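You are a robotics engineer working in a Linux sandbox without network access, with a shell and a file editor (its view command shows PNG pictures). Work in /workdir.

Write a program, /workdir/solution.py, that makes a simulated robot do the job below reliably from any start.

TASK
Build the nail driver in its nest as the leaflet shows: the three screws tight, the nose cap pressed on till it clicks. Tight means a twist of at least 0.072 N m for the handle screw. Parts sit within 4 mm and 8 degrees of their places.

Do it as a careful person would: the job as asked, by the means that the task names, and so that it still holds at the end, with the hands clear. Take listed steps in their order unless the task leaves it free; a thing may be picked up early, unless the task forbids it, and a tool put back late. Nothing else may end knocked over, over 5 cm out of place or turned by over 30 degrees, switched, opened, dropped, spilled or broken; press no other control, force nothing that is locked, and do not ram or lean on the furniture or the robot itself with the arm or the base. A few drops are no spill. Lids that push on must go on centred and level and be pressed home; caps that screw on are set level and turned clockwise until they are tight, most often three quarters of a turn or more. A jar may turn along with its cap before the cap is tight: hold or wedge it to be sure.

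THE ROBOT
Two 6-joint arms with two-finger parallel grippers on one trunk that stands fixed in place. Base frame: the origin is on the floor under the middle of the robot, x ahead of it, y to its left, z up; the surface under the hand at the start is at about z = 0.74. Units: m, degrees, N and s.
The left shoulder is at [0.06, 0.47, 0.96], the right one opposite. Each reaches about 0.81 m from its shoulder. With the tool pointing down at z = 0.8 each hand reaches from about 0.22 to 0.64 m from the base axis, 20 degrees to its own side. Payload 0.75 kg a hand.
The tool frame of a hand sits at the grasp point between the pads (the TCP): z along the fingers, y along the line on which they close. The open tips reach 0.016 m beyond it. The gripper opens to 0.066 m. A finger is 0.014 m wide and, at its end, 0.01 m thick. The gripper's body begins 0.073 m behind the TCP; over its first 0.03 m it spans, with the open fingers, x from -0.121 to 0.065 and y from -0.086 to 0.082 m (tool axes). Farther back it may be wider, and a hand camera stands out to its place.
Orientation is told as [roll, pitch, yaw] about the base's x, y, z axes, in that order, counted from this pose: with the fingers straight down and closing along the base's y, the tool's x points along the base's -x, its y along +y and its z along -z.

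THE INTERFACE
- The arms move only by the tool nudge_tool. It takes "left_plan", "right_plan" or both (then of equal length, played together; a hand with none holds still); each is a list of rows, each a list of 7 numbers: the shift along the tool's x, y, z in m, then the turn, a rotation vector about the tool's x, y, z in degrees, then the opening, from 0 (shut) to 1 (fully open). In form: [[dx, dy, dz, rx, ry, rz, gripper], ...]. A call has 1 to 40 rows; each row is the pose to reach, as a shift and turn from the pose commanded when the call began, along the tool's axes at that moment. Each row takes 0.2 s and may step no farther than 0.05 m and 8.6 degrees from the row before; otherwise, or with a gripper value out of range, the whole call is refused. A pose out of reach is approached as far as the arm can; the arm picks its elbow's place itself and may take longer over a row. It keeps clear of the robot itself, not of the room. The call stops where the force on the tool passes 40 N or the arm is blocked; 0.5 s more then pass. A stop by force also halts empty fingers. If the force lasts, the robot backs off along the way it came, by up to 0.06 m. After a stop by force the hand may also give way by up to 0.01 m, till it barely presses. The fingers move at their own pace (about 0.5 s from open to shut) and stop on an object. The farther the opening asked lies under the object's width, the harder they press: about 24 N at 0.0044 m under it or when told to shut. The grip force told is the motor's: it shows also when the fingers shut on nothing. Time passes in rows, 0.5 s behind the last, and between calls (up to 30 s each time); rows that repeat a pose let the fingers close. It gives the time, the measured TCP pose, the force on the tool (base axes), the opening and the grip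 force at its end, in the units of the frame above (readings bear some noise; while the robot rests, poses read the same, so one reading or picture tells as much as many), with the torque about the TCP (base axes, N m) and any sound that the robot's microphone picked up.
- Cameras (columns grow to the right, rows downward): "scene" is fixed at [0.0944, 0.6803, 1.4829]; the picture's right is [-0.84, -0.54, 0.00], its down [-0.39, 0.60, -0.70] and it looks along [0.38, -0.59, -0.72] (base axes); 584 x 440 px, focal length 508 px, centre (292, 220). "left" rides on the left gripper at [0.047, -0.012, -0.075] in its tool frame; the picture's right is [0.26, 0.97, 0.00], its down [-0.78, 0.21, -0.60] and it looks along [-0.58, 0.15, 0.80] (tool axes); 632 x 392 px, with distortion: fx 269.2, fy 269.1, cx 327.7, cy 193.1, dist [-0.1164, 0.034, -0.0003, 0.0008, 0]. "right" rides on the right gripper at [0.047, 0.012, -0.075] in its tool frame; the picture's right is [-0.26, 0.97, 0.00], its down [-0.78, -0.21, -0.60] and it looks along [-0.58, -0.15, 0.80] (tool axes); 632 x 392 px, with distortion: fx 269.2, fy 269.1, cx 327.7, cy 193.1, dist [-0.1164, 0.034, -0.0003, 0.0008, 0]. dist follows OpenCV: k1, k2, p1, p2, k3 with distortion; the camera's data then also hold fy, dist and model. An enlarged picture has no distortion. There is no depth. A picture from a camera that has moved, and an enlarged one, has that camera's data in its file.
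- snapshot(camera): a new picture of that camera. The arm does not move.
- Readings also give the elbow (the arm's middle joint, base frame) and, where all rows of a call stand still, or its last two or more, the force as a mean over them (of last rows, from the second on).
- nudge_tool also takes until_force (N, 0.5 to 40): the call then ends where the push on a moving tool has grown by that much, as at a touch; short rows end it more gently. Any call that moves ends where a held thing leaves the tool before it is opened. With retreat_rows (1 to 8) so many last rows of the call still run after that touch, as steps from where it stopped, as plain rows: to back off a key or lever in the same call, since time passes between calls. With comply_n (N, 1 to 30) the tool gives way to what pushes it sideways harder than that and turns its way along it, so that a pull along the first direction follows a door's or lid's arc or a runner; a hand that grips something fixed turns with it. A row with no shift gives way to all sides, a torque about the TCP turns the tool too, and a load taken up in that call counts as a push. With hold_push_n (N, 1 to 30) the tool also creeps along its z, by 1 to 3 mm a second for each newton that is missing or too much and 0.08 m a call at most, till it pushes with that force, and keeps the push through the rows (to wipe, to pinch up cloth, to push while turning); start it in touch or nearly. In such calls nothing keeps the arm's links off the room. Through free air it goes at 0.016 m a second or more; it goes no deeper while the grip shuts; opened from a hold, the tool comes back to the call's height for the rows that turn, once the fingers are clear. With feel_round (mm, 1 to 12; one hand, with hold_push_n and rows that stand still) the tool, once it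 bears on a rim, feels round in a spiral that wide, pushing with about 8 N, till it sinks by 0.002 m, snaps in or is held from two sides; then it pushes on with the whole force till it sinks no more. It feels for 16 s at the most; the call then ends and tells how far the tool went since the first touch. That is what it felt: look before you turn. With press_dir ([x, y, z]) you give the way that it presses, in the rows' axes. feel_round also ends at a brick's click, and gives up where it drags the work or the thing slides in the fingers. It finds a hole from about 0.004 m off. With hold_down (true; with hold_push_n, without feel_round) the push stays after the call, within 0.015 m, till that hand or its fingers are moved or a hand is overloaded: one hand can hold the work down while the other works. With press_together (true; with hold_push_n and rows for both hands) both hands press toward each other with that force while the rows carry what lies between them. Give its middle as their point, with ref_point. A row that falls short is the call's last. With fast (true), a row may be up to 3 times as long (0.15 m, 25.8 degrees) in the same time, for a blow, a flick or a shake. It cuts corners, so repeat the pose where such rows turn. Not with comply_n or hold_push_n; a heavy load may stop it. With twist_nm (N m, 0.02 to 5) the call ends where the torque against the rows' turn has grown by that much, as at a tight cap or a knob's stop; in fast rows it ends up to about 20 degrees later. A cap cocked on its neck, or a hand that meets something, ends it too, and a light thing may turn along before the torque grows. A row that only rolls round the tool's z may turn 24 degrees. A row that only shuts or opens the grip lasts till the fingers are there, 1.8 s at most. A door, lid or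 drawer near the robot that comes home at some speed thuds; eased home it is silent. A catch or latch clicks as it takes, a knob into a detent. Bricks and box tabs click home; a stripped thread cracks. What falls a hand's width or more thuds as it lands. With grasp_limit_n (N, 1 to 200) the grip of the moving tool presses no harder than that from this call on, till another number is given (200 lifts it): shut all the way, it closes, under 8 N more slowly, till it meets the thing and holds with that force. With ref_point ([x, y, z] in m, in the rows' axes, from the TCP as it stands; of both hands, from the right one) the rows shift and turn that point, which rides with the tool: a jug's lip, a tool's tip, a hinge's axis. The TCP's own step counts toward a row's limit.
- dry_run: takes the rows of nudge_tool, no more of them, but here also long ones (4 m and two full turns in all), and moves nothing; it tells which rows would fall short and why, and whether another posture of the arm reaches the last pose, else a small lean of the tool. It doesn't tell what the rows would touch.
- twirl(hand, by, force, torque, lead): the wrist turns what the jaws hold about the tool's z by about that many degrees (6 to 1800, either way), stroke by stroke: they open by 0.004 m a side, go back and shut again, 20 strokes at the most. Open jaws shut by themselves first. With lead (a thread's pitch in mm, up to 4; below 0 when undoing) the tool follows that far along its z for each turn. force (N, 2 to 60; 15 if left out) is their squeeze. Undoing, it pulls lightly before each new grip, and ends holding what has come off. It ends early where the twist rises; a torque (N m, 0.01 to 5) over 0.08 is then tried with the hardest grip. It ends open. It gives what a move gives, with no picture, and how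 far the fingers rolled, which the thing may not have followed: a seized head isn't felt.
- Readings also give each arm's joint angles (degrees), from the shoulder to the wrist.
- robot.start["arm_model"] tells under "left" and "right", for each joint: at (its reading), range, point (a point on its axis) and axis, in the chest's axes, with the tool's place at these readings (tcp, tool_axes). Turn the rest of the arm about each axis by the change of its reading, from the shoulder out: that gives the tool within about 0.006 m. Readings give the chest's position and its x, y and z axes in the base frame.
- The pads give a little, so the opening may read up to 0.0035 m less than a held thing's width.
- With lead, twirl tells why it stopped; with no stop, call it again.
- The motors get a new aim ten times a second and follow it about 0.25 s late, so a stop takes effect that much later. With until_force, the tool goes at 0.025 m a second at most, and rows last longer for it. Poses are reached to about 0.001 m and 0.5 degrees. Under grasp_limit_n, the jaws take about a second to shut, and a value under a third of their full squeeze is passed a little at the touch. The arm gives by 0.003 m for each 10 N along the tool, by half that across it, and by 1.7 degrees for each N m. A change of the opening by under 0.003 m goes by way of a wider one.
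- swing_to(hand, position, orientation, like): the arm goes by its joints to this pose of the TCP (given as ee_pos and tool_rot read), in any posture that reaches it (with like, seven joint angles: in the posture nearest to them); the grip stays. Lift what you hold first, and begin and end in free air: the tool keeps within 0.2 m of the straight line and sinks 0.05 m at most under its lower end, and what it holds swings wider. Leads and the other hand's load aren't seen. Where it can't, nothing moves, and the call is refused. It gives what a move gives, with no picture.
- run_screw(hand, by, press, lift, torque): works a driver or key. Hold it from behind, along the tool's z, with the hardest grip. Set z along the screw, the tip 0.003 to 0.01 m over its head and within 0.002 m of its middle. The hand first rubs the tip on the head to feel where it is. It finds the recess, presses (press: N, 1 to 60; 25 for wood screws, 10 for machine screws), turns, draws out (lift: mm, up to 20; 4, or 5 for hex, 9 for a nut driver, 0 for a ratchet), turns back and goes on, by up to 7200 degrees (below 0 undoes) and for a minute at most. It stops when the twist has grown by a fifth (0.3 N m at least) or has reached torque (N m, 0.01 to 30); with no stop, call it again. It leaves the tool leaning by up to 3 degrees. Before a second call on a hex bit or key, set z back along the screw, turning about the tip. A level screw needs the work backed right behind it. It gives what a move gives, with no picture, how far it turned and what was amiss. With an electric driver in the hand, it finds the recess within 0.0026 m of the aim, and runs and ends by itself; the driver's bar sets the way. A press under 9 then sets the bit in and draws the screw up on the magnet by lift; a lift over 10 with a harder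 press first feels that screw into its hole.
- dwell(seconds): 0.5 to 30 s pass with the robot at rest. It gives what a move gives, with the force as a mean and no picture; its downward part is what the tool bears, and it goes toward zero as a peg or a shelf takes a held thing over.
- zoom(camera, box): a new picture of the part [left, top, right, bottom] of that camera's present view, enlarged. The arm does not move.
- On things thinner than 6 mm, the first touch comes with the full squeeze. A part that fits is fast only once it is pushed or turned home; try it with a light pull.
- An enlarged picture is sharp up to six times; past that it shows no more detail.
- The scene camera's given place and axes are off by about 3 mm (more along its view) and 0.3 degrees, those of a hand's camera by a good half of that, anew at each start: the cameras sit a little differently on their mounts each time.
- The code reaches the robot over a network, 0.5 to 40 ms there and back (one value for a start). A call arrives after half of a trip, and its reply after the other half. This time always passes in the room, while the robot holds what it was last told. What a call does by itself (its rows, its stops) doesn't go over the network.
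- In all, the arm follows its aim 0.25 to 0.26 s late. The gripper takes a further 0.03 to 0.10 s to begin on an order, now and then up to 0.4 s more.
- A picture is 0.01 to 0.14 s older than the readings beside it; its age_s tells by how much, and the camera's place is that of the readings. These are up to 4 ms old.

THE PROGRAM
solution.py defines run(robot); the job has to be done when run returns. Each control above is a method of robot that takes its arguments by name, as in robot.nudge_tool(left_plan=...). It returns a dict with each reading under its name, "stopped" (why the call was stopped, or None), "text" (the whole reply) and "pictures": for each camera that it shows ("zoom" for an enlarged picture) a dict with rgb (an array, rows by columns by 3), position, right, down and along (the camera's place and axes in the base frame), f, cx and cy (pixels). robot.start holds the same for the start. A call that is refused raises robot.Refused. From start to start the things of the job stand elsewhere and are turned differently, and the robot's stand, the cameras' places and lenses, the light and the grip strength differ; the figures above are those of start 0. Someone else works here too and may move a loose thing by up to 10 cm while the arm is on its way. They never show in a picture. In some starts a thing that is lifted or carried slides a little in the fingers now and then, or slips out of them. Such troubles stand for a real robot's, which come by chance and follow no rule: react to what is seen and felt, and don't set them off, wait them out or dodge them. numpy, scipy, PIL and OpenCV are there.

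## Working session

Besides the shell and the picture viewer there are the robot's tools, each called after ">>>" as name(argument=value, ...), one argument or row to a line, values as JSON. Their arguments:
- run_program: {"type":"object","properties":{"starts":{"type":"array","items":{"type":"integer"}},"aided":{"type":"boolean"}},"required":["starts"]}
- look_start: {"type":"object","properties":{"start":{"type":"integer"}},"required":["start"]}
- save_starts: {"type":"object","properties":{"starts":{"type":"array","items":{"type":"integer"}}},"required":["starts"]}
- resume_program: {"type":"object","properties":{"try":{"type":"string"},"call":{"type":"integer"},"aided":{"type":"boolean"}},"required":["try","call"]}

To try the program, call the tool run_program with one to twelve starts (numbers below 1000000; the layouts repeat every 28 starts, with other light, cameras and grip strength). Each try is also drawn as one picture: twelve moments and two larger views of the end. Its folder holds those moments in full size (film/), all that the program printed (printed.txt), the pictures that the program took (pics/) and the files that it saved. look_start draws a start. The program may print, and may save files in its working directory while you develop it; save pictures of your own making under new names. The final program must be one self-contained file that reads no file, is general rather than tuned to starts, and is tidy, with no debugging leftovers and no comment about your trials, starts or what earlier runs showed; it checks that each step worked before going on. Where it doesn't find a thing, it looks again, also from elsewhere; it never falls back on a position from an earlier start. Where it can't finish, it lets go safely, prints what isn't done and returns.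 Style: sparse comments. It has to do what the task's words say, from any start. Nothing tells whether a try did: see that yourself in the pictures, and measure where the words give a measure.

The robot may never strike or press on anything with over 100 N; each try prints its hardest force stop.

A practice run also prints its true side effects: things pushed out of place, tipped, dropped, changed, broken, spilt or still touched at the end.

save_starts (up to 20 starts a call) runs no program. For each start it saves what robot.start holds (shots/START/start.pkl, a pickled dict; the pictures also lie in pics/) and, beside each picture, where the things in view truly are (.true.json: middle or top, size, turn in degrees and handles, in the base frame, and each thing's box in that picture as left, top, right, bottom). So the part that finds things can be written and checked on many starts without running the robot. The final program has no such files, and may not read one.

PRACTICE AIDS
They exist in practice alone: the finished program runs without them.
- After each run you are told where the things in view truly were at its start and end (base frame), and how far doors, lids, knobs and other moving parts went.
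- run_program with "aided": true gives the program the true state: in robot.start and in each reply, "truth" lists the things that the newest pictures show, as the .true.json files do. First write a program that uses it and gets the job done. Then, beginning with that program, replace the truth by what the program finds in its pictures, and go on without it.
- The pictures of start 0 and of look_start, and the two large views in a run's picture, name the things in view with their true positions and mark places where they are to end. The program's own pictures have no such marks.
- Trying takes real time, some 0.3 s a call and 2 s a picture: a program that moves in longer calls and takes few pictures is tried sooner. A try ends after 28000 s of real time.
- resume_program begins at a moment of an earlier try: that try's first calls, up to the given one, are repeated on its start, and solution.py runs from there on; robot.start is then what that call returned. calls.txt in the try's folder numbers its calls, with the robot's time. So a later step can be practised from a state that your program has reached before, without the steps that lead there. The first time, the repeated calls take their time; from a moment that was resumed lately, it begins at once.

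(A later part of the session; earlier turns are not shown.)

```bash
cd /workdir; cat src/g_survey.py
```

```text
# ---------------------------------------------------------------- finding things

CELL = 0.002
GRID = np.moveaxis(np.mgrid[0.16:0.86:CELL, -0.58:0.52:CELL], 0, -1)


def placed(shape, xy, z, attitude=np.eye(4)):
    """The pose that stands a shape, in this attitude, on level z with its middle over xy."""
    low = apply(attitude, shape.corners)[:, 2].min()
    return frame(p=np.r_[xy - apply(attitude, shape.middle)[:2], z - low]) @ attitude


def joined(*members):
    """One shape from (shape, pose) pairs."""
    return Shape([Solid(apply(T, s.corners) / MM, s.look)
                  for shape, T in members for s in shape.solids])


class Survey:
    """Pictures taken from high up, laid over one another."""

    def __init__(self, bench, shots):
        self.bench = bench
        self.views = [bench.recall(shot) for shot in shots]
        self.masks = [view.clear() for view in self.views]

    def mosaic(self, z, images):
        """The mean of one image for each view, as they lie on the level z."""
        total, count = 0, 0.5
        for view, mask, image in zip(self.views, self.masks, images):
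            back = inv(view.pose)
            plane = np.c_[back[:3, 1] * CELL, back[:3, 0] * CELL, apply(back, [*GRID[0, 0], z])]
            H = np.vstack([view.f * plane[:2] + np.outer(view.centre, plane[2]), plane[2]])
            laid = cv2.warpPerspective(cv2.blur(np.dstack([image * mask, mask]), (2, 2)), H, GRID.shape[1::-1],
                                       flags=cv2.WARP_INVERSE_MAP + cv2.INTER_LINEAR)
            laid *= (GRID @ back[2, :2] + back[2, 2] * z + back[2, 3] > 0)[..., None]
            total, count = total + laid[..., 0], count + laid[..., 1]
        return total / count

    def tinted(self, look, enough):
        """For each view, how much more than the table it shows a colour."""
        images = []
        for view, mask in zip(self.views, self.masks):
            tint = np.log(view.soft) @ np.float32(look[:3])
            uv = np.int32(view.project(level(GRID[60:-70:4, ::4].reshape(-1, 2), TABLE)))
            u, v = uv[((uv >= 0) & (uv < view.size)).all(axis=1)].T
            table = (mask * (1 - self.plate(view)))[v, u] > 0
            tint -= np.median(tint[v, u][table]) if table.sum() > 10 else np.inf
            images.append(np.float32(np.clip(tint / enough, -0.3, 1)))
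        return images

    def plate(self, view):
        nest = self.bench.nest.pose
        return view.covered([] if nest is None else [(NEST.solids[0], inv(view.pose) @ nest)])

    def specks(self):
        """For each view, where something small is greyer than the wood round it, or unlike the nest's plate."""
        images, band = [], np.ones((11, 11))
        for view, grey in zip(self.views, self.tinted(GREY, 0.35)):
            wide = 2 * int(0.011 * view.f / (view.pose[2, 3] - TABLE)) + 1
            odd = np.log(view.soft / (cv2.medianBlur(view.rgb, wide) + np.float32(10)))
            on_wood = np.minimum(odd @ np.float32(GREY[:3]) / 0.35, grey) * (1 - cv2.dilate(self.plate(view), band))
            images.append(np.clip(on_wood + 2 * norm(odd, axis=2) * cv2.erode(self.plate(view), band) - 0.15, 0, 1))
        return images

    def spots(self, images, heights, size, count):
        """The places where a patch about `size` mm wide, at these heights over the table, stands out most."""
        mosaic, sigma = np.mean([self.mosaic(TABLE + h * MM, images) for h in heights], axis=0), size * MM / CELL / 3
        n = 2 * int(size) + 9
        mosaic -= np.maximum(*[cv2.morphologyEx(mosaic, cv2.MORPH_OPEN, np.ones(line)) for line in ((1, n), (n, 1))])
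        merit = cv2.GaussianBlur(mosaic, (0, 0), sigma) - 0.9 * cv2.GaussianBlur(mosaic, (0, 0), 2.5 * sigma)
        peaks = (merit > 0.01) & (merit == cv2.dilate(merit, np.ones((2 * int(sigma) + 5,) * 2))) & self.bench.on_table(GRID)
        order = np.argsort(-merit[peaks])[:count]
        self.merits = merit[peaks][order]
        return GRID[peaks][order]

    def best_views(self, shape, pose, count):
        """The views that show most of the shape, the nearer ones first."""
        seen = np.array([v.sees(shape, pose) for v in self.views])
        far = np.array([norm(v.pose[:3, 3] - apply(pose, shape.middle)) for v in self.views])
        return [k for k in np.argsort(far - seen)[:count] if seen[k] > 0.3]

    def examine(self, shape, poses, reach, doubt=(1, 0.2)):
        """Tries the poses in the views that show them best; gives how well the shape shows, and where."""
        views, best = [self.views[k] for k in self.best_views(shape, poses[0], 4)], (0, None)
        for lead in views[:2]:
            pixels = reach * MM * lead.f / norm(lead.pose[:3, 3] - apply(poses[0], shape.middle))
            pose, start = lead.search(shape, poses, pixels)
            seen = lead.fit(shape, pose, loose(shape, pose, reach, 8), max(5, pixels / 8), start)[0]
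            pose, shares, places = rested(shape, pose, seen), [], []
            for view in views:
                cov = loose(shape, pose, 2, 2) + unsure(view, pose, *doubt)
                seen, _, share = view.track(shape, [pose], cov, 4 * doubt[0])
                shares.append(share * min(1, 2 * view.sees(shape, pose)))
                places.append(untwist(inv(pose) @ seen))
            score = sum(sorted(shares)[-3:]) / max(2.5, len(shares[:3]))
            if score > best[0]:
                best = score, rested(shape, pose, pose @ twist(np.average(places, 0, np.array(shares) ** 4 + 1e-9)))
            if score > 0.8:
                break
        return best

    def best(self, shape, groups, reach, **options):
        """How well the shape shows at best among these groups of poses, and where."""
        found = 0, None
        for poses in groups:
            found = max(found, self.examine(shape, poses, reach, **options), key=lambda f: f[0])
            if found[0] > 0.8:
                break
        return found

    def pose_of(self, shape, groups, reach, enough=0.6, **options):
        score, pose = self.best(shape, groups, reach, **options)
        log('pose_of', '%.2f' % score)
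        return pose if score > enough else None

    def scan(self, part, point, reach):
        """The poses within `reach` mm of a point in which a part's outline shows best in all views together."""
        terrain, found = self.bench.terrain(part), []
        steps = np.arange(-reach, reach + 1, 1.25) * MM
        shifts = np.dstack([*np.meshgrid(steps, steps), np.zeros((len(steps),) * 2)])
        floors = terrain.at(terrain.exact, point + shifts)
        levels, counts = np.unique(floors.round(4), return_counts=True)
        slopes = []
        for view, mask in zip(self.views, self.masks):
            blur = 0.45 * MM * view.f / norm(view.pose[:3, 3] - point)
            smooth = cv2.GaussianBlur(np.log(view.soft), (0, 0), blur)
            slopes.append([cv2.Sobel(smooth, -1, *d, ksize=1, scale=-blur) * mask[..., None] for d in ((1, 0), (0, 1))])
        for ground, (attitude, angles) in itertools.product(levels[counts > 0.12 * floors.size], part.rests):
            tried = []
            for pose in turned(part.shape, placed(part.shape, point[:2], ground, attitude), angles):
                score, points = 0, 30
                for view, slope in zip(self.views, slopes):
                    P, _, normals, looks = view.edges(part.shape, inv(view.pose) @ pose, 9)
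                    if len(P):
                        uv = np.float32(view.project(apply(pose, P)[:, None] + shifts.reshape(-1, 3)))
                        fall = sum(cv2.remap(s, uv, None, cv2.INTER_LINEAR) * n[:, None, None] for s, n in zip(slope, normals.T))
                        fall = np.moveaxis(fall.reshape(-1, *shifts.shape), -1, 1)
                        score, points = score + cv2.dilate(agreement(fall, looks).sum(axis=0), np.ones((2, 2))), points + len(P)
                score = score / points * (abs(cv2.erode(floors, np.ones((5, 5))) - ground) < MM)
                tried.append((score.max(), frame(p=shifts.reshape(-1, 3)[score.argmax()]) @ pose))
            found += sorted(tried, key=lambda f: -f[0])[:3]
        found.sort(key=lambda f: -f[0])
        self.merits = [f[0] for f in found]
        return [pose for merit, pose in found if merit > 0.6 * found[0][0]]

    def table_edge(self):
        floor = np.median(self.mosaic(TABLE, self.tinted(GREY, 0.4)), axis=1) > 0.4
        return GRID[np.argmin(floor), 0, 0]

    def find_nest(self):
        spots = self.spots(self.tinted(GREY, 0.5), [6], 170, 5)
        poses = (placed(NEST, xy, TABLE + 0.005, turn(Z, -90)) for xy in spots)
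        pose = self.pose_of(NEST, (turned(NEST, T, range(-12, 13, 6)) for T in poses), 80, 0.7, doubt=(10, 3))
        return None if pose is None else flat(*pose[:2, 3], TABLE + PLATE, heading(pose))

    def find_leaflet(self):
        white = (self.mosaic(TABLE, self.tinted(GREY, 0.5)) > 0.5) & (GRID[..., 0] > self.bench.nest.middle[0] + 0.1)
        _, labels, stats, _ = cv2.connectedComponentsWithStats(cv2.morphologyEx(np.uint8(white), cv2.MORPH_OPEN, np.ones((3, 3))))
        groups = []
        for label in 1 + np.argsort(-stats[1:, cv2.CC_STAT_AREA])[:2]:
            points = GRID[labels == label]
            y = np.mean(np.percentile(points[:, 1], (3, 97)))
            x = points[abs(points[:, 1] - y) < 0.03, 0].min(initial=1)
            groups.append([flat(x, y, TABLE, a * DEG) for a in range(-24, 25, 3)])
        return self.pose_of(LEAFLET, groups, 90, 0.5)

    def find_driver(self):
        """The electric screwdriver, as it stands in its block."""
        shape = joined((self.bench.driver.shape, np.eye(4)), (RACK, np.eye(4)))
        spots = self.spots(self.tinted(GREEN, 0.6), [130, 170, 210], 42, 3)
        return self.pose_of(shape, ([flat(*xy, TABLE + 0.006, a * DEG) for a in range(0, 360, 8)] for xy in spots), 25, 0.5)

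    def find_board(self):
        """The board, by the parts that still lie in their cradles."""
        parts = [p for p in self.bench.parts if p.cradle is not None and p.cradled]
        shape = joined((Shape(BOARD.solids[:1]), np.eye(4)), *[(p.shape, p.cradle) for p in parts])
        anchor = max(parts, key=lambda p: p.name == 'ram')
        spots = self.spots(self.tinted(anchor.look, 0.6), [17], 20, 8)
        back = frame(p=-anchor.cradle[:3, 3] * (1, 1, 0))
        return self.pose_of(shape, ([flat(*xy, TABLE, a * DEG) @ back for a in range(0, 360, 8)] for xy in spots), 20, 0.45)

    def find_stand(self):
        spots = self.spots(self.tinted(WOOD, 0.4), [21], 60, 6)
        return self.pose_of(STAND, (turned(STAND, placed(STAND, xy, TABLE), range(0, 360, 8)) for xy in spots), 60, 0.6)

    def candidates(self, part, count):
        """Where a loose part may be, in any way that it can rest: groups of poses, the likeliest first."""
        terrain, groups = self.bench.terrain(part), []
        images = self.specks() if part.look in (METAL, CHROME) else self.tinted(part.look, 0.6)
        for attitude, angles in part.rests:
            *sides, height = np.ptp(apply(attitude, part.shape.corners), axis=0) / MM
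            heights = [0.45 * height, 0.7 * height, height] if height > 25 else [0.7 * height]
            for xy, merit in zip(self.spots(images, heights, 0.8 * np.sqrt(np.prod(sides)), count), self.merits):
                ground = terrain.at(terrain.exact, xy)
                ground = ground if ground < TABLE + 0.009 else TABLE
                groups.append((merit, turned(part.shape, placed(part.shape, xy, ground, attitude), angles)))
        groups.sort(key=lambda g: -g[0])
        self.merits = [g[0] for g in groups]
        return [poses for _, poses in groups]

    def find_part(self, part):
        return self.pose_of(part.shape, self.candidates(part, 5), 8 + 0.25 * np.ptp(part.shape.corners) / MM, 0.6)
```

>>> run_program(
  starts=[168,170,176,178,179,183,184,186,187,189,190,194],
  aided=true,
)

```text
start 168: the program ran to its end; ended at 1195 s after 492 calls; force stops 0; side effects: none; picture: runs/041_start168/film.png
truly, at the start (base frame, m): pegged handle half middle [0.316, 0.263, 0.751], turned -130.0 degrees; collared nail tube middle [0.56, -0.085, 0.762], turned -8.0 degrees; brass ram middle [0.507, -0.036, 0.757], turned -8.0 degrees; ram spring middle [0.497, -0.11, 0.757], turned -8.0 degrees; nylon buffer middle [0.489, -0.165, 0.759], turned -8.0 degrees; release button middle [0.537, 0.087, 0.747], turned 162.0 degrees; button spring middle [0.483, -0.209, 0.752], turned -8.0 degrees; drilled handle half middle [0.528, 0.281, 0.749], turned -180.0 degrees; handle screw middle [0.321, 0.12, 0.76], turned -27.0 degrees; handle screw middle [0.284, 0.105, 0.754], turned -112.0 degrees; handle screw middle [0.372, -0.152, 0.754], turned -112.0 degrees; chrome nose cap middle [0.543, -0.209, 0.759], turned -8.0 degrees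; electric cross screwdriver middle [0.44, -0.35, 0.899], turned -94.0 degrees; way bar (green end pushed in: it drives in; red: o middle [0.436, -0.349, 0.848], slid to 0.005 (shut -0.005, open 0.005); screw stand middle [0.312, -0.235, 0.751], turned -90.0 degrees; cross screwdriver middle [0.53, -0.355, 0.837], turned -94.0 degrees
truly, at the end (base frame, m): pegged handle half middle [0.37, 0.04, 0.757], turned -90.0 degrees; collared nail tube middle [0.413, -0.078, 0.763], turned -179.0 degrees; brass ram middle [0.507, -0.036, 0.757], turned -8.0 degrees; ram spring middle [0.497, -0.11, 0.757], turned -8.0 degrees; nylon buffer middle [0.412, 0.088, 0.768], turned 76.0 degrees; release button middle [0.537, 0.087, 0.747], turned 162.0 degrees; button spring middle [0.483, -0.209, 0.752], turned -8.0 degrees; drilled handle half middle [0.528, 0.281, 0.749], turned -180.0 degrees; handle screw middle [0.383, 0.162, 0.754], turned -78.0 degrees; handle screw middle [0.346, 0.151, 0.754], turned -177.0 degrees; handle screw middle [0.372, -0.152, 0.754], turned -112.0 degrees; chrome nose cap middle [0.543, -0.209, 0.759], turned -8.0 degrees; electric cross screwdriver middle [0.44, -0.35, 0.899], turned -94.0 degrees; way bar (green end pushed in: it drives in; red: o middle [0.436, -0.349, 0.848], slid to 0.005 (shut -0.005, open 0.005); rusty striker middle [0.392, 0.63, 0.792], turned -90.0 degrees; pillar spacer middle [0.322, -0.53, 0.755], turned -90.0 degrees
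truly, parts that move: way bar (green end pushed in: it drives in; red: o slides from -5 (shut) to 5 (open) mm: 5 at the start, 5 to 5 on the way, 5 at the end; electric cross screwdriver shaft turns from 0 (shut) to 360 (open) degrees: -0 at the start, -0 to -0 on the way, -0 at the end
UNDONE ['the buffer is not in its place', 'the ram is not in its place']

start 170: the program ran to its end; ended at 2166 s after 1050 calls; force stops 1, the hardest at 40 N; side effects: none; picture: runs/041_start170/film.png
truly, at the start (base frame, m): pegged handle half middle [0.342, 0.15, 0.751], turned -94.0 degrees; collared nail tube middle [0.541, -0.202, 0.762], turned -17.0 degrees; brass ram middle [0.497, -0.145, 0.757], turned -17.0 degrees; ram spring middle [0.475, -0.216, 0.757], turned -17.0 degrees; nylon buffer middle [0.458, -0.269, 0.759], turned -17.0 degrees; release button middle [0.547, 0.256, 0.747], turned 104.0 degrees; button spring middle [0.445, -0.312, 0.752], turned -17.0 degrees; drilled handle half middle [0.508, 0.093, 0.749], turned -105.0 degrees; handle screw middle [0.334, -0.094, 0.76], turned -95.0 degrees; handle screw middle [0.303, -0.22, 0.754], turned 96.0 degrees; handle screw middle [0.353, -0.034, 0.76], turned 18.0 degrees; chrome nose cap middle [0.504, -0.321, 0.759], turned -17.0 degrees; electric cross screwdriver middle [0.397, -0.429, 0.899], turned -100.0 degrees; way bar (green end pushed in: it drives in; red: o middle [0.392, -0.428, 0.848], slid to 0.005 (shut -0.005, open 0.005); cross screwdriver middle [0.485, -0.445, 0.837], turned -100.0 degrees; electric cross screwdriver shaft middle [0.398, -0.429, 0.795], turned to -0.0 degrees (shut 0.0, open 360.0)
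truly, at the end (base frame, m): pegged handle half middle [0.37, -0.061, 0.757], turned -90.0 degrees; collared nail tube middle [0.412, -0.178, 0.763], turned -2.0 degrees; ram spring middle [0.413, -0.036, 0.762], turned -180.0 degrees; nylon buffer middle [0.412, -0.011, 0.762], turned 0.0 degrees; release button middle [0.372, -0.027, 0.763], turned -90.0 degrees; drilled handle half middle [0.37, -0.061, 0.772], turned -90.0 degrees; handle screw middle [0.318, -0.011, 0.774], turned 167.0 degrees; handle screw middle [0.384, -0.118, 0.774], turned 9.0 degrees; handle screw middle [0.356, -0.032, 0.749], turned 91.0 degrees; chrome nose cap middle [0.504, -0.321, 0.759], turned -17.0 degrees; works board middle [0.502, -0.229, 0.749], turned -107.0 degrees; screw stand middle [0.312, -0.335, 0.751], turned -90.0 degrees; rusty striker middle [0.392, 0.53, 0.792], turned -90.0 degrees; way bar (green end pushed in: it drives in; red: o middle [0.392, -0.428, 0.848], slid to 0.005 (shut -0.005, open 0.005); electric cross screwdriver middle [0.397, -0.429, 0.899], turned -100.0 degrees; striker stand middle [0.392, 0.53, 0.76], turned -90.0 degrees
truly, parts that move: way bar (green end pushed in: it drives in; red: o slides from -5 (shut) to 5 (open) mm: 5 at the start, 5 to 5 on the way, 5 at the end; electric cross screwdriver shaft turns from 0 (shut) to 360 (open) degrees: -0 at the start, -0 to -0 on the way, -0 at the end

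start 176: the program ran to its end; ended at 2344 s after 1051 calls; force stops 0; side effects: nd power is still touched; picture: runs/041_start176/film.png
truly, at the start (base frame, m): pegged handle half middle [0.407, 0.386, 0.751], turned -132.0 degrees; collared nail tube middle [0.552, -0.038, 0.762], turned -9.0 degrees; brass ram middle [0.5, 0.012, 0.757], turned -9.0 degrees; ram spring middle [0.489, -0.062, 0.757], turned -9.0 degrees; nylon buffer middle [0.48, -0.116, 0.759], turned -9.0 degrees; release button middle [0.61, 0.126, 0.747], turned 68.0 degrees; button spring middle [0.473, -0.161, 0.752], turned -9.0 degrees; drilled handle half middle [0.353, 0.18, 0.749], turned -34.0 degrees; handle screw middle [0.399, -0.186, 0.754], turned 170.0 degrees; handle screw middle [0.265, -0.04, 0.754], turned 0.0 degrees; handle screw middle [0.356, -0.013, 0.76], turned -164.0 degrees; chrome nose cap middle [0.533, -0.161, 0.759], turned -9.0 degrees; electric cross screwdriver middle [0.442, -0.34, 0.899], turned -83.0 degrees; screw stand middle [0.312, -0.235, 0.751], turned -90.0 degrees; way bar (green end pushed in: it drives in; red: o middle [0.437, -0.341, 0.848], slid to 0.005 (shut -0.005, open 0.005); works board middle [0.519, -0.071, 0.749], turned -99.0 degrees
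truly, at the end (base frame, m): pegged handle half middle [0.37, 0.04, 0.757], turned -90.0 degrees; collared nail tube middle [0.412, -0.078, 0.763], turned -179.0 degrees; brass ram middle [0.412, 0.016, 0.763], turned -180.0 degrees; release button middle [0.372, 0.073, 0.763], turned -90.0 degrees; drilled handle half middle [0.37, 0.04, 0.771], turned -90.0 degrees; handle screw middle [0.384, -0.017, 0.769], turned 66.0 degrees; handle screw middle [0.407, 0.106, 0.773], turned -17.0 degrees; handle screw middle [0.319, 0.09, 0.774], turned -35.0 degrees; chrome nose cap middle [0.534, -0.162, 0.759], turned -9.0 degrees; electric cross screwdriver middle [0.408, 0.104, 0.939], turned -89.0 degrees; electric cross screwdriver shaft middle [0.407, 0.106, 0.835], turned to -3923.2 degrees (shut 0.0, open 360.0); works board middle [0.52, -0.072, 0.749], turned -99.0 degrees; rusty striker middle [0.392, 0.63, 0.792], turned -90.0 degrees; leaflet middle [0.764, 0.015, 0.873], turned -91.0 degrees; striker stand middle [0.392, 0.63, 0.76], turned -90.0 degrees; screw stand middle [0.312, -0.235, 0.751], turned -90.0 degrees
truly, parts that move: way bar (green end pushed in: it drives in; red: o slides from -5 (shut) to 5 (open) mm: 5 at the start, 5 to 5 on the way, 5 at the end; electric cross screwdriver shaft turns from 0 (shut) to 360 (open) degrees: -0 at the start, -0 to -0 on the way, -0 at the end; electric cross screwdriver shaft turns from 0 (shut) to 360 (open) degrees: -0 at the start, -0 to -0 on the way, -0 at the end; electric cross screwdriver shaft turns from 0 (shut) to 360 (open) degrees: -0 at the start, -0 to -0 on the way, -0 at the end; electric cross screwdriver shaft turns from 0 (shut) to 360 (open) degrees: -0 at the start, -0 to -0 on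 the way, -0 at the end; electric cross screwdriver shaft turns from 0 (shut) to 360 (open) degrees: -0 at the start, -0 to -0 on the way, -0 at the end; electric cross screwdriver shaft turns from 0 (shut) to 360 (open) degrees: -0 at the start, -0 to -0 on the way, -0 at the end; electric cross screwdriver shaft turns from 0 (shut) to 360 (open) degrees: -0 at the start, -0 to -0 on the way, -0 at the end

start 178: the program ran to its end; ended at 1528 s after 801 calls; force stops 0; side effects: none; picture: runs/041_start178/film.png
truly, at the start (base frame, m): pegged handle half middle [0.343, 0.246, 0.751], turned 91.0 degrees; collared nail tube middle [0.561, -0.105, 0.762], turned 11.0 degrees; brass ram middle [0.496, -0.075, 0.757], turned 11.0 degrees; ram spring middle [0.509, -0.148, 0.757], turned 11.0 degrees; nylon buffer middle [0.519, -0.203, 0.759], turned 11.0 degrees; release button middle [0.4, -0.22, 0.747], turned -89.0 degrees; button spring middle [0.527, -0.247, 0.752], turned 11.0 degrees; drilled handle half middle [0.519, 0.258, 0.749], turned 151.0 degrees; handle screw middle [0.395, -0.018, 0.76], turned 47.0 degrees; handle screw middle [0.38, -0.104, 0.76], turned 155.0 degrees; handle screw middle [0.373, -0.073, 0.76], turned -55.0 degrees; chrome nose cap middle [0.585, -0.227, 0.759], turned 11.0 degrees; electric cross screwdriver middle [0.429, -0.356, 0.899], turned -92.0 degrees; way bar (green end pushed in: it drives in; red: o middle [0.424, -0.355, 0.848], slid to 0.005 (shut -0.005, open 0.005); screw stand middle [0.312, -0.285, 0.751], turned -90.0 degrees; cross screwdriver middle [0.519, -0.359, 0.837], turned -92.0 degrees
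truly, at the end (base frame, m): pegged handle half middle [0.369, -0.01, 0.757], turned -90.0 degrees; collared nail tube middle [0.413, -0.128, 0.763], turned 178.0 degrees; release button middle [0.371, 0.022, 0.763], turned -90.0 degrees; drilled handle half middle [0.369, -0.01, 0.771], turned -90.0 degrees; handle screw middle [0.405, 0.056, 0.769], turned 36.0 degrees; handle screw middle [0.384, -0.067, 0.769], turned 75.0 degrees; handle screw middle [0.317, 0.04, 0.769], turned 127.0 degrees; chrome nose cap middle [0.413, -0.19, 0.762], turned 15.0 degrees; electric cross screwdriver middle [0.429, -0.353, 0.899], turned -92.0 degrees; way bar (green end pushed in: it drives in; red: o middle [0.424, -0.354, 0.848], slid to 0.005 (shut -0.005, open 0.005); rusty striker middle [0.392, 0.58, 0.792], turned -90.0 degrees; cross screwdriver middle [0.518, -0.359, 0.837], turned -92.0 degrees; pillar spacer middle [0.322, -0.58, 0.755], turned -90.0 degrees; yellow die spring middle [0.392, -0.574, 0.758], turned -90.0 degrees; striker stand middle [0.392, 0.58, 0.76], turned -90.0 degrees; pillar spacer middle [0.322, -0.645, 0.755], turned -90.0 degrees
truly, parts that move: way bar (green end pushed in: it drives in; red: o slides from -5 (shut) to 5 (open) mm: 5 at the start, 5 to 5 on the way, 5 at the end; electric cross screwdriver shaft turns from 0 (shut) to 360 (open) degrees: -0 at the start, -0 to -0 on the way, -0 at the end; electric cross screwdriver shaft turns from 0 (shut) to 360 (open) degrees: -0.1 at the start, -0.1 to -0.1 on the way, -0.1 at the end; electric cross screwdriver shaft turns from 0 (shut) to 360 (open) degrees: -0.1 at the start, -0.1 to -0.1 on the way, -0.1 at the end; electric cross screwdriver shaft turns from 0 (shut)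 to 360 (open) degrees: -0.1 at the start, -0.1 to -0.1 on the way, -0.1 at the end; electric cross screwdriver shaft turns from 0 (shut) to 360 (open) degrees: -0.1 at the start, -0.1 to -0.1 on the way, -0.1 at the end; electric cross screwdriver shaft turns from 0 (shut) to 360 (open) degrees: -0.1 at the start, -0.1 to -0.1 on the way, -0.1 at the end; electric cross screwdriver shaft turns from 0 (shut) to 360 (open) degrees: -0.1 at the start, -0.1 to -0.1 on the way, -0.1 at the end
UNDONE []

start 179: the program ran to its end; ended at 1609 s after 884 calls; force stops 0; side effects: none; picture: runs/041_start179/film.png
truly, at the start (base frame, m): pegged handle half middle [0.368, 0.058, 0.751], turned 8.0 degrees; collared nail tube middle [0.563, -0.237, 0.762], turned 0.0 degrees; brass ram middle [0.504, -0.196, 0.757], turned 0.0 degrees; ram spring middle [0.504, -0.271, 0.757], turned 0.0 degrees; nylon buffer middle [0.504, -0.326, 0.759], turned 0.0 degrees; release button middle [0.542, -0.11, 0.747], turned -146.0 degrees; button spring middle [0.504, -0.371, 0.752], turned 0.0 degrees; drilled handle half middle [0.727, 0.127, 0.749], turned 7.0 degrees; handle screw middle [0.415, -0.095, 0.76], turned -40.0 degrees; handle screw middle [0.371, -0.271, 0.754], turned -123.0 degrees; chrome nose cap middle [0.564, -0.362, 0.759], turned 0.0 degrees; electric cross screwdriver middle [0.443, -0.454, 0.899], turned -88.0 degrees; way bar (green end pushed in: it drives in; red: o middle [0.439, -0.454, 0.848], slid to 0.005 (shut -0.005, open 0.005); cross screwdriver middle [0.533, -0.45, 0.837], turned -88.0 degrees; screwdriver block middle [0.49, -0.452, 0.775], turned -88.0 degrees; screw stand middle [0.312, -0.385, 0.751], turned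 -90.0 degrees
truly, at the end (base frame, m): pegged handle half middle [0.37, -0.11, 0.757], turned -89.0 degrees; collared nail tube middle [0.413, -0.227, 0.763], turned 3.0 degrees; release button middle [0.372, -0.077, 0.763], turned -89.0 degrees; drilled handle half middle [0.37, -0.11, 0.771], turned -89.0 degrees; handle screw middle [0.318, -0.06, 0.769], turned -165.0 degrees; handle screw middle [0.385, -0.167, 0.769], turned 53.0 degrees; chrome nose cap middle [0.414, -0.289, 0.762], turned 176.0 degrees; electric cross screwdriver middle [0.442, -0.451, 0.899], turned -88.0 degrees; way bar (green end pushed in: it drives in; red: o middle [0.438, -0.452, 0.848], slid to 0.005 (shut -0.005, open 0.005); rusty striker middle [0.392, 0.48, 0.792], turned -90.0 degrees; cross screwdriver middle [0.534, -0.45, 0.837], turned -88.0 degrees; striker stand middle [0.392, 0.48, 0.76], turned -90.0 degrees; screw stand middle [0.312, -0.385, 0.751], turned -90.0 degrees; screwdriver block middle [0.49, -0.452, 0.775], turned -88.0 degrees; pillar spacer middle [0.322, -0.68, 0.755], turned -90.0 degrees; yellow die spring middle [0.392, -0.674, 0.758], turned -90.0 degrees
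truly, parts that move: way bar (green end pushed in: it drives in; red: o slides from -5 (shut) to 5 (open) mm: 5 at the start, 5 to 5 on the way, 5 at the end; electric cross screwdriver shaft turns from 0 (shut) to 360 (open) degrees: -0 at the start, -0 to -0 on the way, -0 at the end; electric cross screwdriver shaft turns from 0 (shut) to 360 (open) degrees: -0 at the start, -0 to -0 on the way, -0 at the end; electric cross screwdriver shaft turns from 0 (shut) to 360 (open) degrees: -0 at the start, -0 to -0 on the way, -0 at the end; electric cross screwdriver shaft turns from 0 (shut) to 360 (open) degrees: -0 at the start, -0 to -0 on the way, -0 at the end; electric cross screwdriver shaft turns from 0 (shut) to 360 (open) degrees: -0 at the start, -0 to -0 on the way, -0 at the end; electric cross screwdriver shaft turns from 0 (shut) to 360 (open) degrees: -0 at the start, -3260.9 to -0 on the way, -3260.9 at the end; electric cross screwdriver shaft turns from 0 (shut) to 360 (open) degrees: -0 at the start, -0 to -0 on the way, -0 at the end
UNDONE []

start 183: the program ran to its end; ended at 1142 s after 563 calls; force stops 0; side effects: none; picture: runs/041_start183/film.png
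truly, at the start (base frame, m): pegged handle half middle [0.422, 0.32, 0.751], turned -87.0 degrees; collared nail tube middle [0.599, -0.035, 0.762], turned -21.0 degrees; brass ram middle [0.559, 0.025, 0.757], turned -22.0 degrees; ram spring middle [0.532, -0.045, 0.757], turned -22.0 degrees; nylon buffer middle [0.511, -0.096, 0.759], turned -22.0 degrees; release button middle [0.585, 0.162, 0.747], turned -23.0 degrees; button spring middle [0.495, -0.138, 0.752], turned -22.0 degrees; drilled handle half middle [0.602, 0.312, 0.749], turned 1.0 degrees; handle screw middle [0.387, 0.219, 0.754], turned 100.0 degrees; handle screw middle [0.727, -0.21, 0.754], turned 65.0 degrees; chrome nose cap middle [0.554, -0.151, 0.759], turned -21.0 degrees; press base middle [0.442, -0.71, 0.805], turned -90.0 degrees; pillar spacer middle [0.372, -0.545, 0.755], turned -90.0 degrees; yellow die spring middle [0.442, -0.539, 0.758], turned -90.0 degrees; pillar spacer middle [0.372, -0.48, 0.755], turned -90.0 degrees; flanged bush middle [0.512, -0.545, 0.752], turned -90.0 degrees
truly, at the end (base frame, m): pegged handle half middle [0.42, 0.09, 0.757], turned -90.0 degrees; collared nail tube middle [0.462, -0.028, 0.763], turned -180.0 degrees; ram spring middle [0.463, 0.113, 0.762], turned 0.0 degrees; nylon buffer middle [0.462, 0.14, 0.763], turned -180.0 degrees; release button middle [0.422, 0.124, 0.763], turned -90.0 degrees; button spring middle [0.423, 0.145, 0.763], turned 0.0 degrees; drilled handle half middle [0.42, 0.09, 0.772], turned -90.0 degrees; handle screw middle [0.368, 0.14, 0.774], turned 7.0 degrees; chrome nose cap middle [0.554, -0.151, 0.759], turned -21.0 degrees; electric cross screwdriver middle [0.52, -0.314, 0.899], turned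 -52.0 degrees; pillar spacer middle [0.372, -0.48, 0.755], turned -90.0 degrees; pillar spacer middle [0.372, -0.545, 0.755], turned -90.0 degrees; way bar (green end pushed in: it drives in; red: o middle [0.516, -0.317, 0.848], slid to 0.005 (shut -0.005, open 0.005); yellow die spring middle [0.442, -0.474, 0.758], turned -90.0 degrees; yellow die spring middle [0.442, -0.539, 0.758], turned -90.0 degrees; rusty striker middle [0.442, 0.68, 0.792], turned -90.0 degrees
truly, parts that move: way bar (green end pushed in: it drives in; red: o slides from -5 (shut) to 5 (open) mm: 5 at the start, 5 to 5 on the way, 5 at the end; electric cross screwdriver shaft turns from 0 (shut) to 360 (open) degrees: -0 at the start, -0 to -0 on the way, -0 at the end
UNDONE ['the screw is not in its place', 'the cap is not in its place']

start 184: the program ran to its end; ended at 1823 s after 838 calls; force stops 0; side effects: none; picture: runs/041_start184/film.png
truly, at the start (base frame, m): pegged handle half middle [0.326, 0.267, 0.751], turned -95.0 degrees; collared nail tube middle [0.528, -0.038, 0.762], turned 2.0 degrees; brass ram middle [0.468, 0.001, 0.757], turned 2.0 degrees; ram spring middle [0.471, -0.074, 0.757], turned 2.0 degrees; nylon buffer middle [0.473, -0.129, 0.759], turned 2.0 degrees; release button middle [0.341, -0.069, 0.747], turned -2.0 degrees; button spring middle [0.474, -0.174, 0.752], turned 2.0 degrees; drilled handle half middle [0.565, 0.378, 0.749], turned 78.0 degrees; handle screw middle [0.346, 0.115, 0.76], turned -14.0 degrees; handle screw middle [0.265, -0.085, 0.754], turned 61.0 degrees; handle screw middle [0.413, -0.137, 0.754], turned -158.0 degrees; chrome nose cap middle [0.534, -0.163, 0.759], turned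 2.0 degrees; electric cross screwdriver middle [0.427, -0.266, 0.899], turned -91.0 degrees; cross screwdriver middle [0.517, -0.268, 0.837], turned -91.0 degrees; screw stand middle [0.277, -0.166, 0.751], turned -95.0 degrees; screwdriver block middle [0.473, -0.267, 0.775], turned -91.0 degrees
truly, at the end (base frame, m): pegged handle half middle [0.319, 0.09, 0.757], turned -90.0 degrees; collared nail tube middle [0.363, -0.028, 0.763], turned -178.0 degrees; brass ram middle [0.362, 0.07, 0.763], turned -180.0 degrees; ram spring middle [0.361, 0.115, 0.762], turned -180.0 degrees; nylon buffer middle [0.362, 0.14, 0.762], turned -180.0 degrees; release button middle [0.331, 0.113, 0.758], turned 0.0 degrees; button spring middle [0.322, 0.145, 0.762], turned 0.0 degrees; drilled handle half middle [0.565, 0.378, 0.749], turned 78.0 degrees; handle screw middle [0.296, 0.078, 0.76], turned 125.0 degrees; handle screw middle [0.413, -0.137, 0.754], turned -158.0 degrees; chrome nose cap middle [0.539, -0.157, 0.759], turned -177.0 degrees; electric cross screwdriver middle [0.427, -0.266, 0.899], turned -91.0 degrees; yellow die spring middle [0.342, -0.539, 0.758], turned -90.0 degrees; yellow die spring middle [0.342, -0.474, 0.758], turned -90.0 degrees; pillar spacer middle [0.272, -0.48, 0.755], turned -90.0 degrees; pillar spacer middle [0.272, -0.545, 0.755], turned -90.0 degrees
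truly, parts that move: way bar (green end pushed in: it drives in; red: o slides from -5 (shut) to 5 (open) mm: 5 at the start, 5 to 5 on the way, 5 at the end; electric cross screwdriver shaft turns from 0 (shut) to 360 (open) degrees: -0 at the start, -0 to -0 on the way, -0 at the end
UNDONE ['the button is not in its place', 'the drilled half is not in its place']

start 186: the program ran to its end; ended at 2211 s after 1051 calls; force stops 0; side effects: nd screw2 is still touched; picture: runs/041_start186/film.png
truly, at the start (base frame, m): pegged handle half middle [0.361, 0.17, 0.751], turned -18.0 degrees; collared nail tube middle [0.578, -0.138, 0.762], turned -3.0 degrees; brass ram middle [0.521, -0.094, 0.757], turned -3.0 degrees; ram spring middle [0.517, -0.168, 0.757], turned -3.0 degrees; nylon buffer middle [0.514, -0.223, 0.759], turned -3.0 degrees; release button middle [0.498, 0.211, 0.747], turned -160.0 degrees; button spring middle [0.512, -0.268, 0.752], turned -3.0 degrees; drilled handle half middle [0.56, 0.075, 0.749], turned 92.0 degrees; handle screw middle [0.279, -0.168, 0.754], turned 176.0 degrees; handle screw middle [0.366, -0.104, 0.76], turned -149.0 degrees; handle screw middle [0.368, -0.228, 0.754], turned -147.0 degrees; chrome nose cap middle [0.572, -0.263, 0.759], turned -3.0 degrees; electric cross screwdriver middle [0.437, -0.394, 0.899], turned -73.0 degrees; way bar (green end pushed in: it drives in; red: o middle [0.433, -0.395, 0.848], slid to 0.005 (shut -0.005, open 0.005); cross screwdriver middle [0.523, -0.367, 0.837], turned -73.0 degrees; screw stand middle [0.312, -0.285, 0.751], turned -90.0 degrees
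truly, at the end (base frame, m): pegged handle half middle [0.37, -0.011, 0.757], turned -90.0 degrees; collared nail tube middle [0.412, -0.128, 0.763], turned -179.0 degrees; ram spring middle [0.412, 0.014, 0.762], turned 0.0 degrees; nylon buffer middle [0.412, 0.039, 0.763], turned 0.0 degrees; release button middle [0.372, 0.022, 0.763], turned -90.0 degrees; button spring middle [0.372, 0.042, 0.763], turned 3.0 degrees; drilled handle half middle [0.37, -0.01, 0.772], turned -90.0 degrees; handle screw middle [0.366, -0.104, 0.76], turned -149.0 degrees; handle screw middle [0.383, -0.067, 0.8], turned 128.0 degrees; chrome nose cap middle [0.569, -0.263, 0.759], turned 176.0 degrees; works board middle [0.546, -0.175, 0.749], turned -94.0 degrees; screw stand middle [0.312, -0.285, 0.751], turned -90.0 degrees; screwdriver block middle [0.482, -0.38, 0.775], turned -73.0 degrees; way bar (green end pushed in: it drives in; red: o middle [0.433, -0.395, 0.848], slid to 0.005 (shut -0.005, open 0.005); cross screwdriver middle [0.523, -0.367, 0.837], turned -73.0 degrees; electric cross screwdriver middle [0.437, -0.394, 0.899], turned -73.0 degrees
truly, parts that move: way bar (green end pushed in: it drives in; red: o slides from -5 (shut) to 5 (open) mm: 5 at the start, 5 to 5 on the way, 5 at the end; electric cross screwdriver shaft turns from 0 (shut) to 360 (open) degrees: -0 at the start, -0 to -0 on the way, -0 at the end

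start 187: the program ran to its end; ended at 1550 s after 841 calls; force stops 0; side effects: none; picture: runs/041_start187/film.png
truly, at the start (base frame, m): pegged handle half middle [0.384, 0.079, 0.751], turned -89.0 degrees; collared nail tube middle [0.613, -0.24, 0.762], turned -2.0 degrees; brass ram middle [0.556, -0.196, 0.757], turned -3.0 degrees; ram spring middle [0.553, -0.27, 0.757], turned -3.0 degrees; nylon buffer middle [0.55, -0.325, 0.759], turned -3.0 degrees; release button middle [0.622, -0.11, 0.747], turned 61.0 degrees; button spring middle [0.548, -0.37, 0.752], turned -3.0 degrees; drilled handle half middle [0.566, -0.006, 0.749], turned 5.0 degrees; handle screw middle [0.412, -0.308, 0.754], turned 118.0 degrees; handle screw middle [0.443, -0.368, 0.754], turned -160.0 degrees; handle screw middle [0.366, -0.263, 0.754], turned -178.0 degrees; chrome nose cap middle [0.608, -0.364, 0.759], turned -3.0 degrees; electric cross screwdriver middle [0.483, -0.493, 0.899], turned -75.0 degrees; screw stand middle [0.362, -0.385, 0.751], turned -90.0 degrees; cross screwdriver middle [0.57, -0.47, 0.837], turned -75.0 degrees; screwdriver block middle [0.528, -0.481, 0.775], turned -75.0 degrees
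truly, at the end (base frame, m): pegged handle half middle [0.419, -0.11, 0.757], turned -90.0 degrees; collared nail tube middle [0.463, -0.227, 0.763], turned 3.0 degrees; release button middle [0.421, -0.077, 0.763], turned -90.0 degrees; drilled handle half middle [0.42, -0.11, 0.771], turned -90.0 degrees; handle screw middle [0.368, -0.06, 0.769], turned -82.0 degrees; handle screw middle [0.434, -0.167, 0.769], turned 28.0 degrees; handle screw middle [0.455, -0.044, 0.769], turned 135.0 degrees; chrome nose cap middle [0.464, -0.289, 0.762], turned 10.0 degrees; electric cross screwdriver middle [0.483, -0.496, 0.899], turned -74.0 degrees; way bar (green end pushed in: it drives in; red: o middle [0.479, -0.496, 0.848], slid to 0.005 (shut -0.005, open 0.005); cross screwdriver middle [0.57, -0.469, 0.837], turned -75.0 degrees; screw stand middle [0.362, -0.385, 0.751], turned -90.0 degrees; striker stand middle [0.442, 0.48, 0.76], turned -90.0 degrees; pillar spacer middle [0.372, -0.68, 0.755], turned -90.0 degrees; screwdriver block middle [0.528, -0.481, 0.775], turned -75.0 degrees; yellow die spring middle [0.442, -0.674, 0.758], turned -90.0 degrees
truly, parts that move: way bar (green end pushed in: it drives in; red: o slides from -5 (shut) to 5 (open) mm: 5 at the start, 5 to 5 on the way, 5 at the end; electric cross screwdriver shaft turns from 0 (shut) to 360 (open) degrees: -0 at the start, -0 to -0 on the way, -0 at the end; electric cross screwdriver shaft turns from 0 (shut) to 360 (open) degrees: -0 at the start, -0 to -0 on the way, -0 at the end; electric cross screwdriver shaft turns from 0 (shut) to 360 (open) degrees: -0 at the start, -0 to -0 on the way, -0 at the end; electric cross screwdriver shaft turns from 0 (shut) to 360 (open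) degrees: -0 at the start, -0 to -0 on the way, -0 at the end; electric cross screwdriver shaft turns from 0 (shut) to 360 (open) degrees: -0 at the start, -0 to -0 on the way, -0 at the end; electric cross screwdriver shaft turns from 0 (shut) to 360 (open) degrees: -0 at the start, -0 to -0 on the way, -0 at the end; electric cross screwdriver shaft turns from 0 (shut) to 360 (open) degrees: -0 at the start, -0 to -0 on the way, -0 at the end
UNDONE []

start 189: the program ran to its end; ended at 1217 s after 505 calls; force stops 0; side effects: none; picture: runs/041_start189/film.png
truly, at the start (base frame, m): pegged handle half middle [0.531, 0.186, 0.751], turned -89.0 degrees; collared nail tube middle [0.626, -0.074, 0.762], turned -5.0 degrees; brass ram middle [0.571, -0.028, 0.757], turned -5.0 degrees; release button middle [0.469, -0.173, 0.747], turned -123.0 degrees; drilled handle half middle [0.632, 0.379, 0.749], turned 157.0 degrees; press base middle [0.442, -0.71, 0.805], turned -90.0 degrees; barrel saddle middle [0.377, -0.875, 0.754], turned -90.0 degrees; pillar spacer middle [0.372, -0.545, 0.755], turned -90.0 degrees; yellow die spring middle [0.442, -0.539, 0.758], turned -90.0 degrees; headed drift middle [0.582, -0.777, 0.772], turned -90.0 degrees; orange end stop middle [0.582, -0.729, 0.771], turned -90.0 degrees; pillar spacer middle [0.372, -0.48, 0.755], turned -90.0 degrees; works board middle [0.596, -0.109, 0.749], turned -95.0 degrees; steel dowel middle [0.582, -0.633, 0.766], turned -90.0 degrees; screw stand middle [0.362, -0.185, 0.751], turned -90.0 degrees; dowel stand middle [0.582, -0.705, 0.75], turned -90.0 degrees
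truly, at the end (base frame, m): pegged handle half middle [0.42, 0.09, 0.757], turned -90.0 degrees; collared nail tube middle [0.462, -0.028, 0.763], turned -179.0 degrees; release button middle [0.469, -0.173, 0.747], turned -123.0 degrees; button spring middle [0.388, -0.104, 0.744], turned 105.0 degrees; drilled handle half middle [0.632, 0.379, 0.749], turned 157.0 degrees; handle screw middle [0.517, -0.023, 0.743], turned 88.0 degrees; handle screw middle [0.336, -0.069, 0.754], turned 135.0 degrees; electric cross screwdriver middle [0.458, -0.291, 0.899], turned -94.0 degrees; pillar spacer middle [0.372, -0.48, 0.755], turned -90.0 degrees; pillar spacer middle [0.372, -0.545, 0.755], turned -90.0 degrees; way bar (green end pushed in: it drives in; red: o middle [0.454, -0.291, 0.848], slid to 0.005 (shut -0.005, open 0.005); yellow die spring middle [0.442, -0.474, 0.758], turned -90.0 degrees; yellow die spring middle [0.442, -0.539, 0.758], turned -90.0 degrees; rusty striker middle [0.442, 0.68, 0.792], turned -90.0 degrees; cross screwdriver middle [0.548, -0.297, 0.837], turned -94.0 degrees; striker stand middle [0.442, 0.68, 0.76], turned -90.0 degrees
truly, parts that move: way bar (green end pushed in: it drives in; red: o slides from -5 (shut) to 5 (open) mm: 5 at the start, 5 to 5 on the way, 5 at the end; electric cross screwdriver shaft turns from 0 (shut) to 360 (open) degrees: -0 at the start, -0 to -0 on the way, -0 at the end
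UNDONE ['the button spring is not in its place', 'the button is not in its place']

start 190: the program ran to its end; ended at 1210 s after 571 calls; force stops 0; side effects: none; picture: runs/041_start190/film.png
truly, at the start (base frame, m): pegged handle half middle [0.374, 0.229, 0.751], turned -102.0 degrees; collared nail tube middle [0.548, -0.041, 0.762], turned -1.0 degrees; brass ram middle [0.49, 0.001, 0.757], turned -1.0 degrees; ram spring middle [0.488, -0.073, 0.757], turned -2.0 degrees; nylon buffer middle [0.487, -0.128, 0.759], turned -2.0 degrees; release button middle [0.314, -0.118, 0.747], turned -104.0 degrees; button spring middle [0.486, -0.173, 0.752], turned -2.0 degrees; drilled handle half middle [0.606, 0.298, 0.749], turned -158.0 degrees; handle screw middle [0.263, -0.084, 0.754], turned -80.0 degrees; handle screw middle [0.264, -0.173, 0.754], turned 42.0 degrees; handle screw middle [0.36, 0.007, 0.76], turned 141.0 degrees; chrome nose cap middle [0.546, -0.166, 0.759], turned -1.0 degrees; electric cross screwdriver middle [0.399, -0.31, 0.899], turned -113.0 degrees; way bar (green end pushed in: it drives in; red: o middle [0.395, -0.308, 0.848], slid to 0.005 (shut -0.005, open 0.005); cross screwdriver middle [0.482, -0.344, 0.837], turned -113.0 degrees; electric cross screwdriver shaft middle [0.4, -0.31, 0.795], turned to -0.0 degrees (shut 0.0, open 360.0)
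truly, at the end (base frame, m): pegged handle half middle [0.37, 0.04, 0.757], turned -90.0 degrees; collared nail tube middle [0.413, -0.078, 0.763], turned -179.0 degrees; brass ram middle [0.412, 0.017, 0.763], turned 180.0 degrees; release button middle [0.373, 0.072, 0.763], turned -90.0 degrees; drilled handle half middle [0.37, 0.039, 0.772], turned -90.0 degrees; handle screw middle [0.407, 0.105, 0.774], turned 78.0 degrees; handle screw middle [0.384, -0.018, 0.774], turned -93.0 degrees; handle screw middle [0.336, 0.037, 0.749], turned -109.0 degrees; chrome nose cap middle [0.548, -0.167, 0.759], turned -1.0 degrees; electric cross screwdriver middle [0.399, -0.31, 0.899], turned -113.0 degrees; cross screwdriver middle [0.482, -0.344, 0.837], turned -113.0 degrees; way bar (green end pushed in: it drives in; red: o middle [0.395, -0.308, 0.848], slid to 0.005 (shut -0.005, open 0.005); rusty striker middle [0.392, 0.63, 0.792], turned -90.0 degrees; pillar spacer middle [0.322, -0.53, 0.755], turned -90.0 degrees; yellow die spring middle [0.392, -0.524, 0.758], turned -90.0 degrees; pillar spacer middle [0.322, -0.595, 0.755], turned -90.0 degrees
truly, parts that move: way bar (green end pushed in: it drives in; red: o slides from -5 (shut) to 5 (open) mm: 5 at the start, 5 to 5 on the way, 5 at the end; electric cross screwdriver shaft turns from 0 (shut) to 360 (open) degrees: -0 at the start, -0 to -0 on the way, -0 at the end
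UNDONE ['the screw is not in its place', 'the cap is not in its place']

start 194: the program ran to its end; ended at 1862 s after 1012 calls; force stops 0; side effects: none; picture: runs/041_start194/film.png
truly, at the start (base frame, m): pegged handle half middle [0.32, 0.109, 0.751], turned -113.0 degrees; collared nail tube middle [0.603, -0.155, 0.762], turned 13.0 degrees; brass ram middle [0.536, -0.128, 0.757], turned 13.0 degrees; ram spring middle [0.553, -0.201, 0.757], turned 13.0 degrees; nylon buffer middle [0.565, -0.254, 0.759], turned 13.0 degrees; release button middle [0.554, -0.029, 0.747], turned 28.0 degrees; button spring middle [0.575, -0.298, 0.752], turned 13.0 degrees; drilled handle half middle [0.551, 0.11, 0.749], turned 124.0 degrees; handle screw middle [0.442, -0.02, 0.76], turned 152.0 degrees; handle screw middle [0.423, -0.31, 0.754], turned -116.0 degrees; handle screw middle [0.464, -0.14, 0.76], turned -95.0 degrees; chrome nose cap middle [0.632, -0.276, 0.759], turned 13.0 degrees; electric cross screwdriver middle [0.57, -0.454, 0.899], turned -90.0 degrees; way bar (green end pushed in: it drives in; red: o middle [0.565, -0.454, 0.848], slid to 0.005 (shut -0.005, open 0.005); cross screwdriver middle [0.66, -0.454, 0.837], turned -90.0 degrees; electric cross screwdriver shaft middle [0.571, -0.454, 0.795], turned to -0.0 degrees (shut 0.0, open 360.0)
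truly, at the end (base frame, m): pegged handle half middle [0.419, -0.11, 0.757], turned -89.0 degrees; collared nail tube middle [0.463, -0.227, 0.763], turned 3.0 degrees; release button middle [0.421, -0.078, 0.763], turned -89.0 degrees; drilled handle half middle [0.419, -0.11, 0.771], turned -89.0 degrees; handle screw middle [0.455, -0.044, 0.769], turned 55.0 degrees; handle screw middle [0.435, -0.167, 0.769], turned 76.0 degrees; handle screw middle [0.367, -0.061, 0.769], turned -108.0 degrees; chrome nose cap middle [0.463, -0.29, 0.762], turned 177.0 degrees; electric cross screwdriver middle [0.568, -0.454, 0.899], turned -90.0 degrees; rusty striker middle [0.442, 0.48, 0.792], turned -90.0 degrees; striker stand middle [0.442, 0.48, 0.76], turned -90.0 degrees; screw stand middle [0.362, -0.385, 0.751], turned -90.0 degrees; pillar spacer middle [0.372, -0.68, 0.755], turned -90.0 degrees; yellow die spring middle [0.442, -0.674, 0.758], turned -90.0 degrees; cross screwdriver middle [0.659, -0.454, 0.837], turned -90.0 degrees; pillar spacer middle [0.372, -0.745, 0.755], turned -90.0 degrees
truly, parts that move: way bar (green end pushed in: it drives in; red: o slides from -5 (shut) to 5 (open) mm: 5 at the start, 5 to 5 on the way, 5 at the end; electric cross screwdriver shaft turns from 0 (shut) to 360 (open) degrees: -0 at the start, -12678.9 to -0 on the way, -12678.9 at the end; electric cross screwdriver shaft turns from 0 (shut) to 360 (open) degrees: -0 at the start, -0 to -0 on the way, -0 at the end; electric cross screwdriver shaft turns from 0 (shut) to 360 (open) degrees: -0 at the start, -0 to -0 on the way, -0 at the end; electric cross screwdriver shaft turns from 0 (shut) to 360 (open) degrees: -0 at the start, -0 to -0 on the way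, -0 at the end; electric cross screwdriver shaft turns from 0 (shut) to 360 (open) degrees: -0 at the start, -0 to -0 on the way, -0 at the end; electric cross screwdriver shaft turns from 0 (shut) to 360 (open) degrees: -0 at the start, -0 to -0 on the way, -0 at the end; electric cross screwdriver shaft turns from 0 (shut) to 360 (open) degrees: -0 at the start, -0 to -0 on the way, -0 at the end
UNDONE []
```

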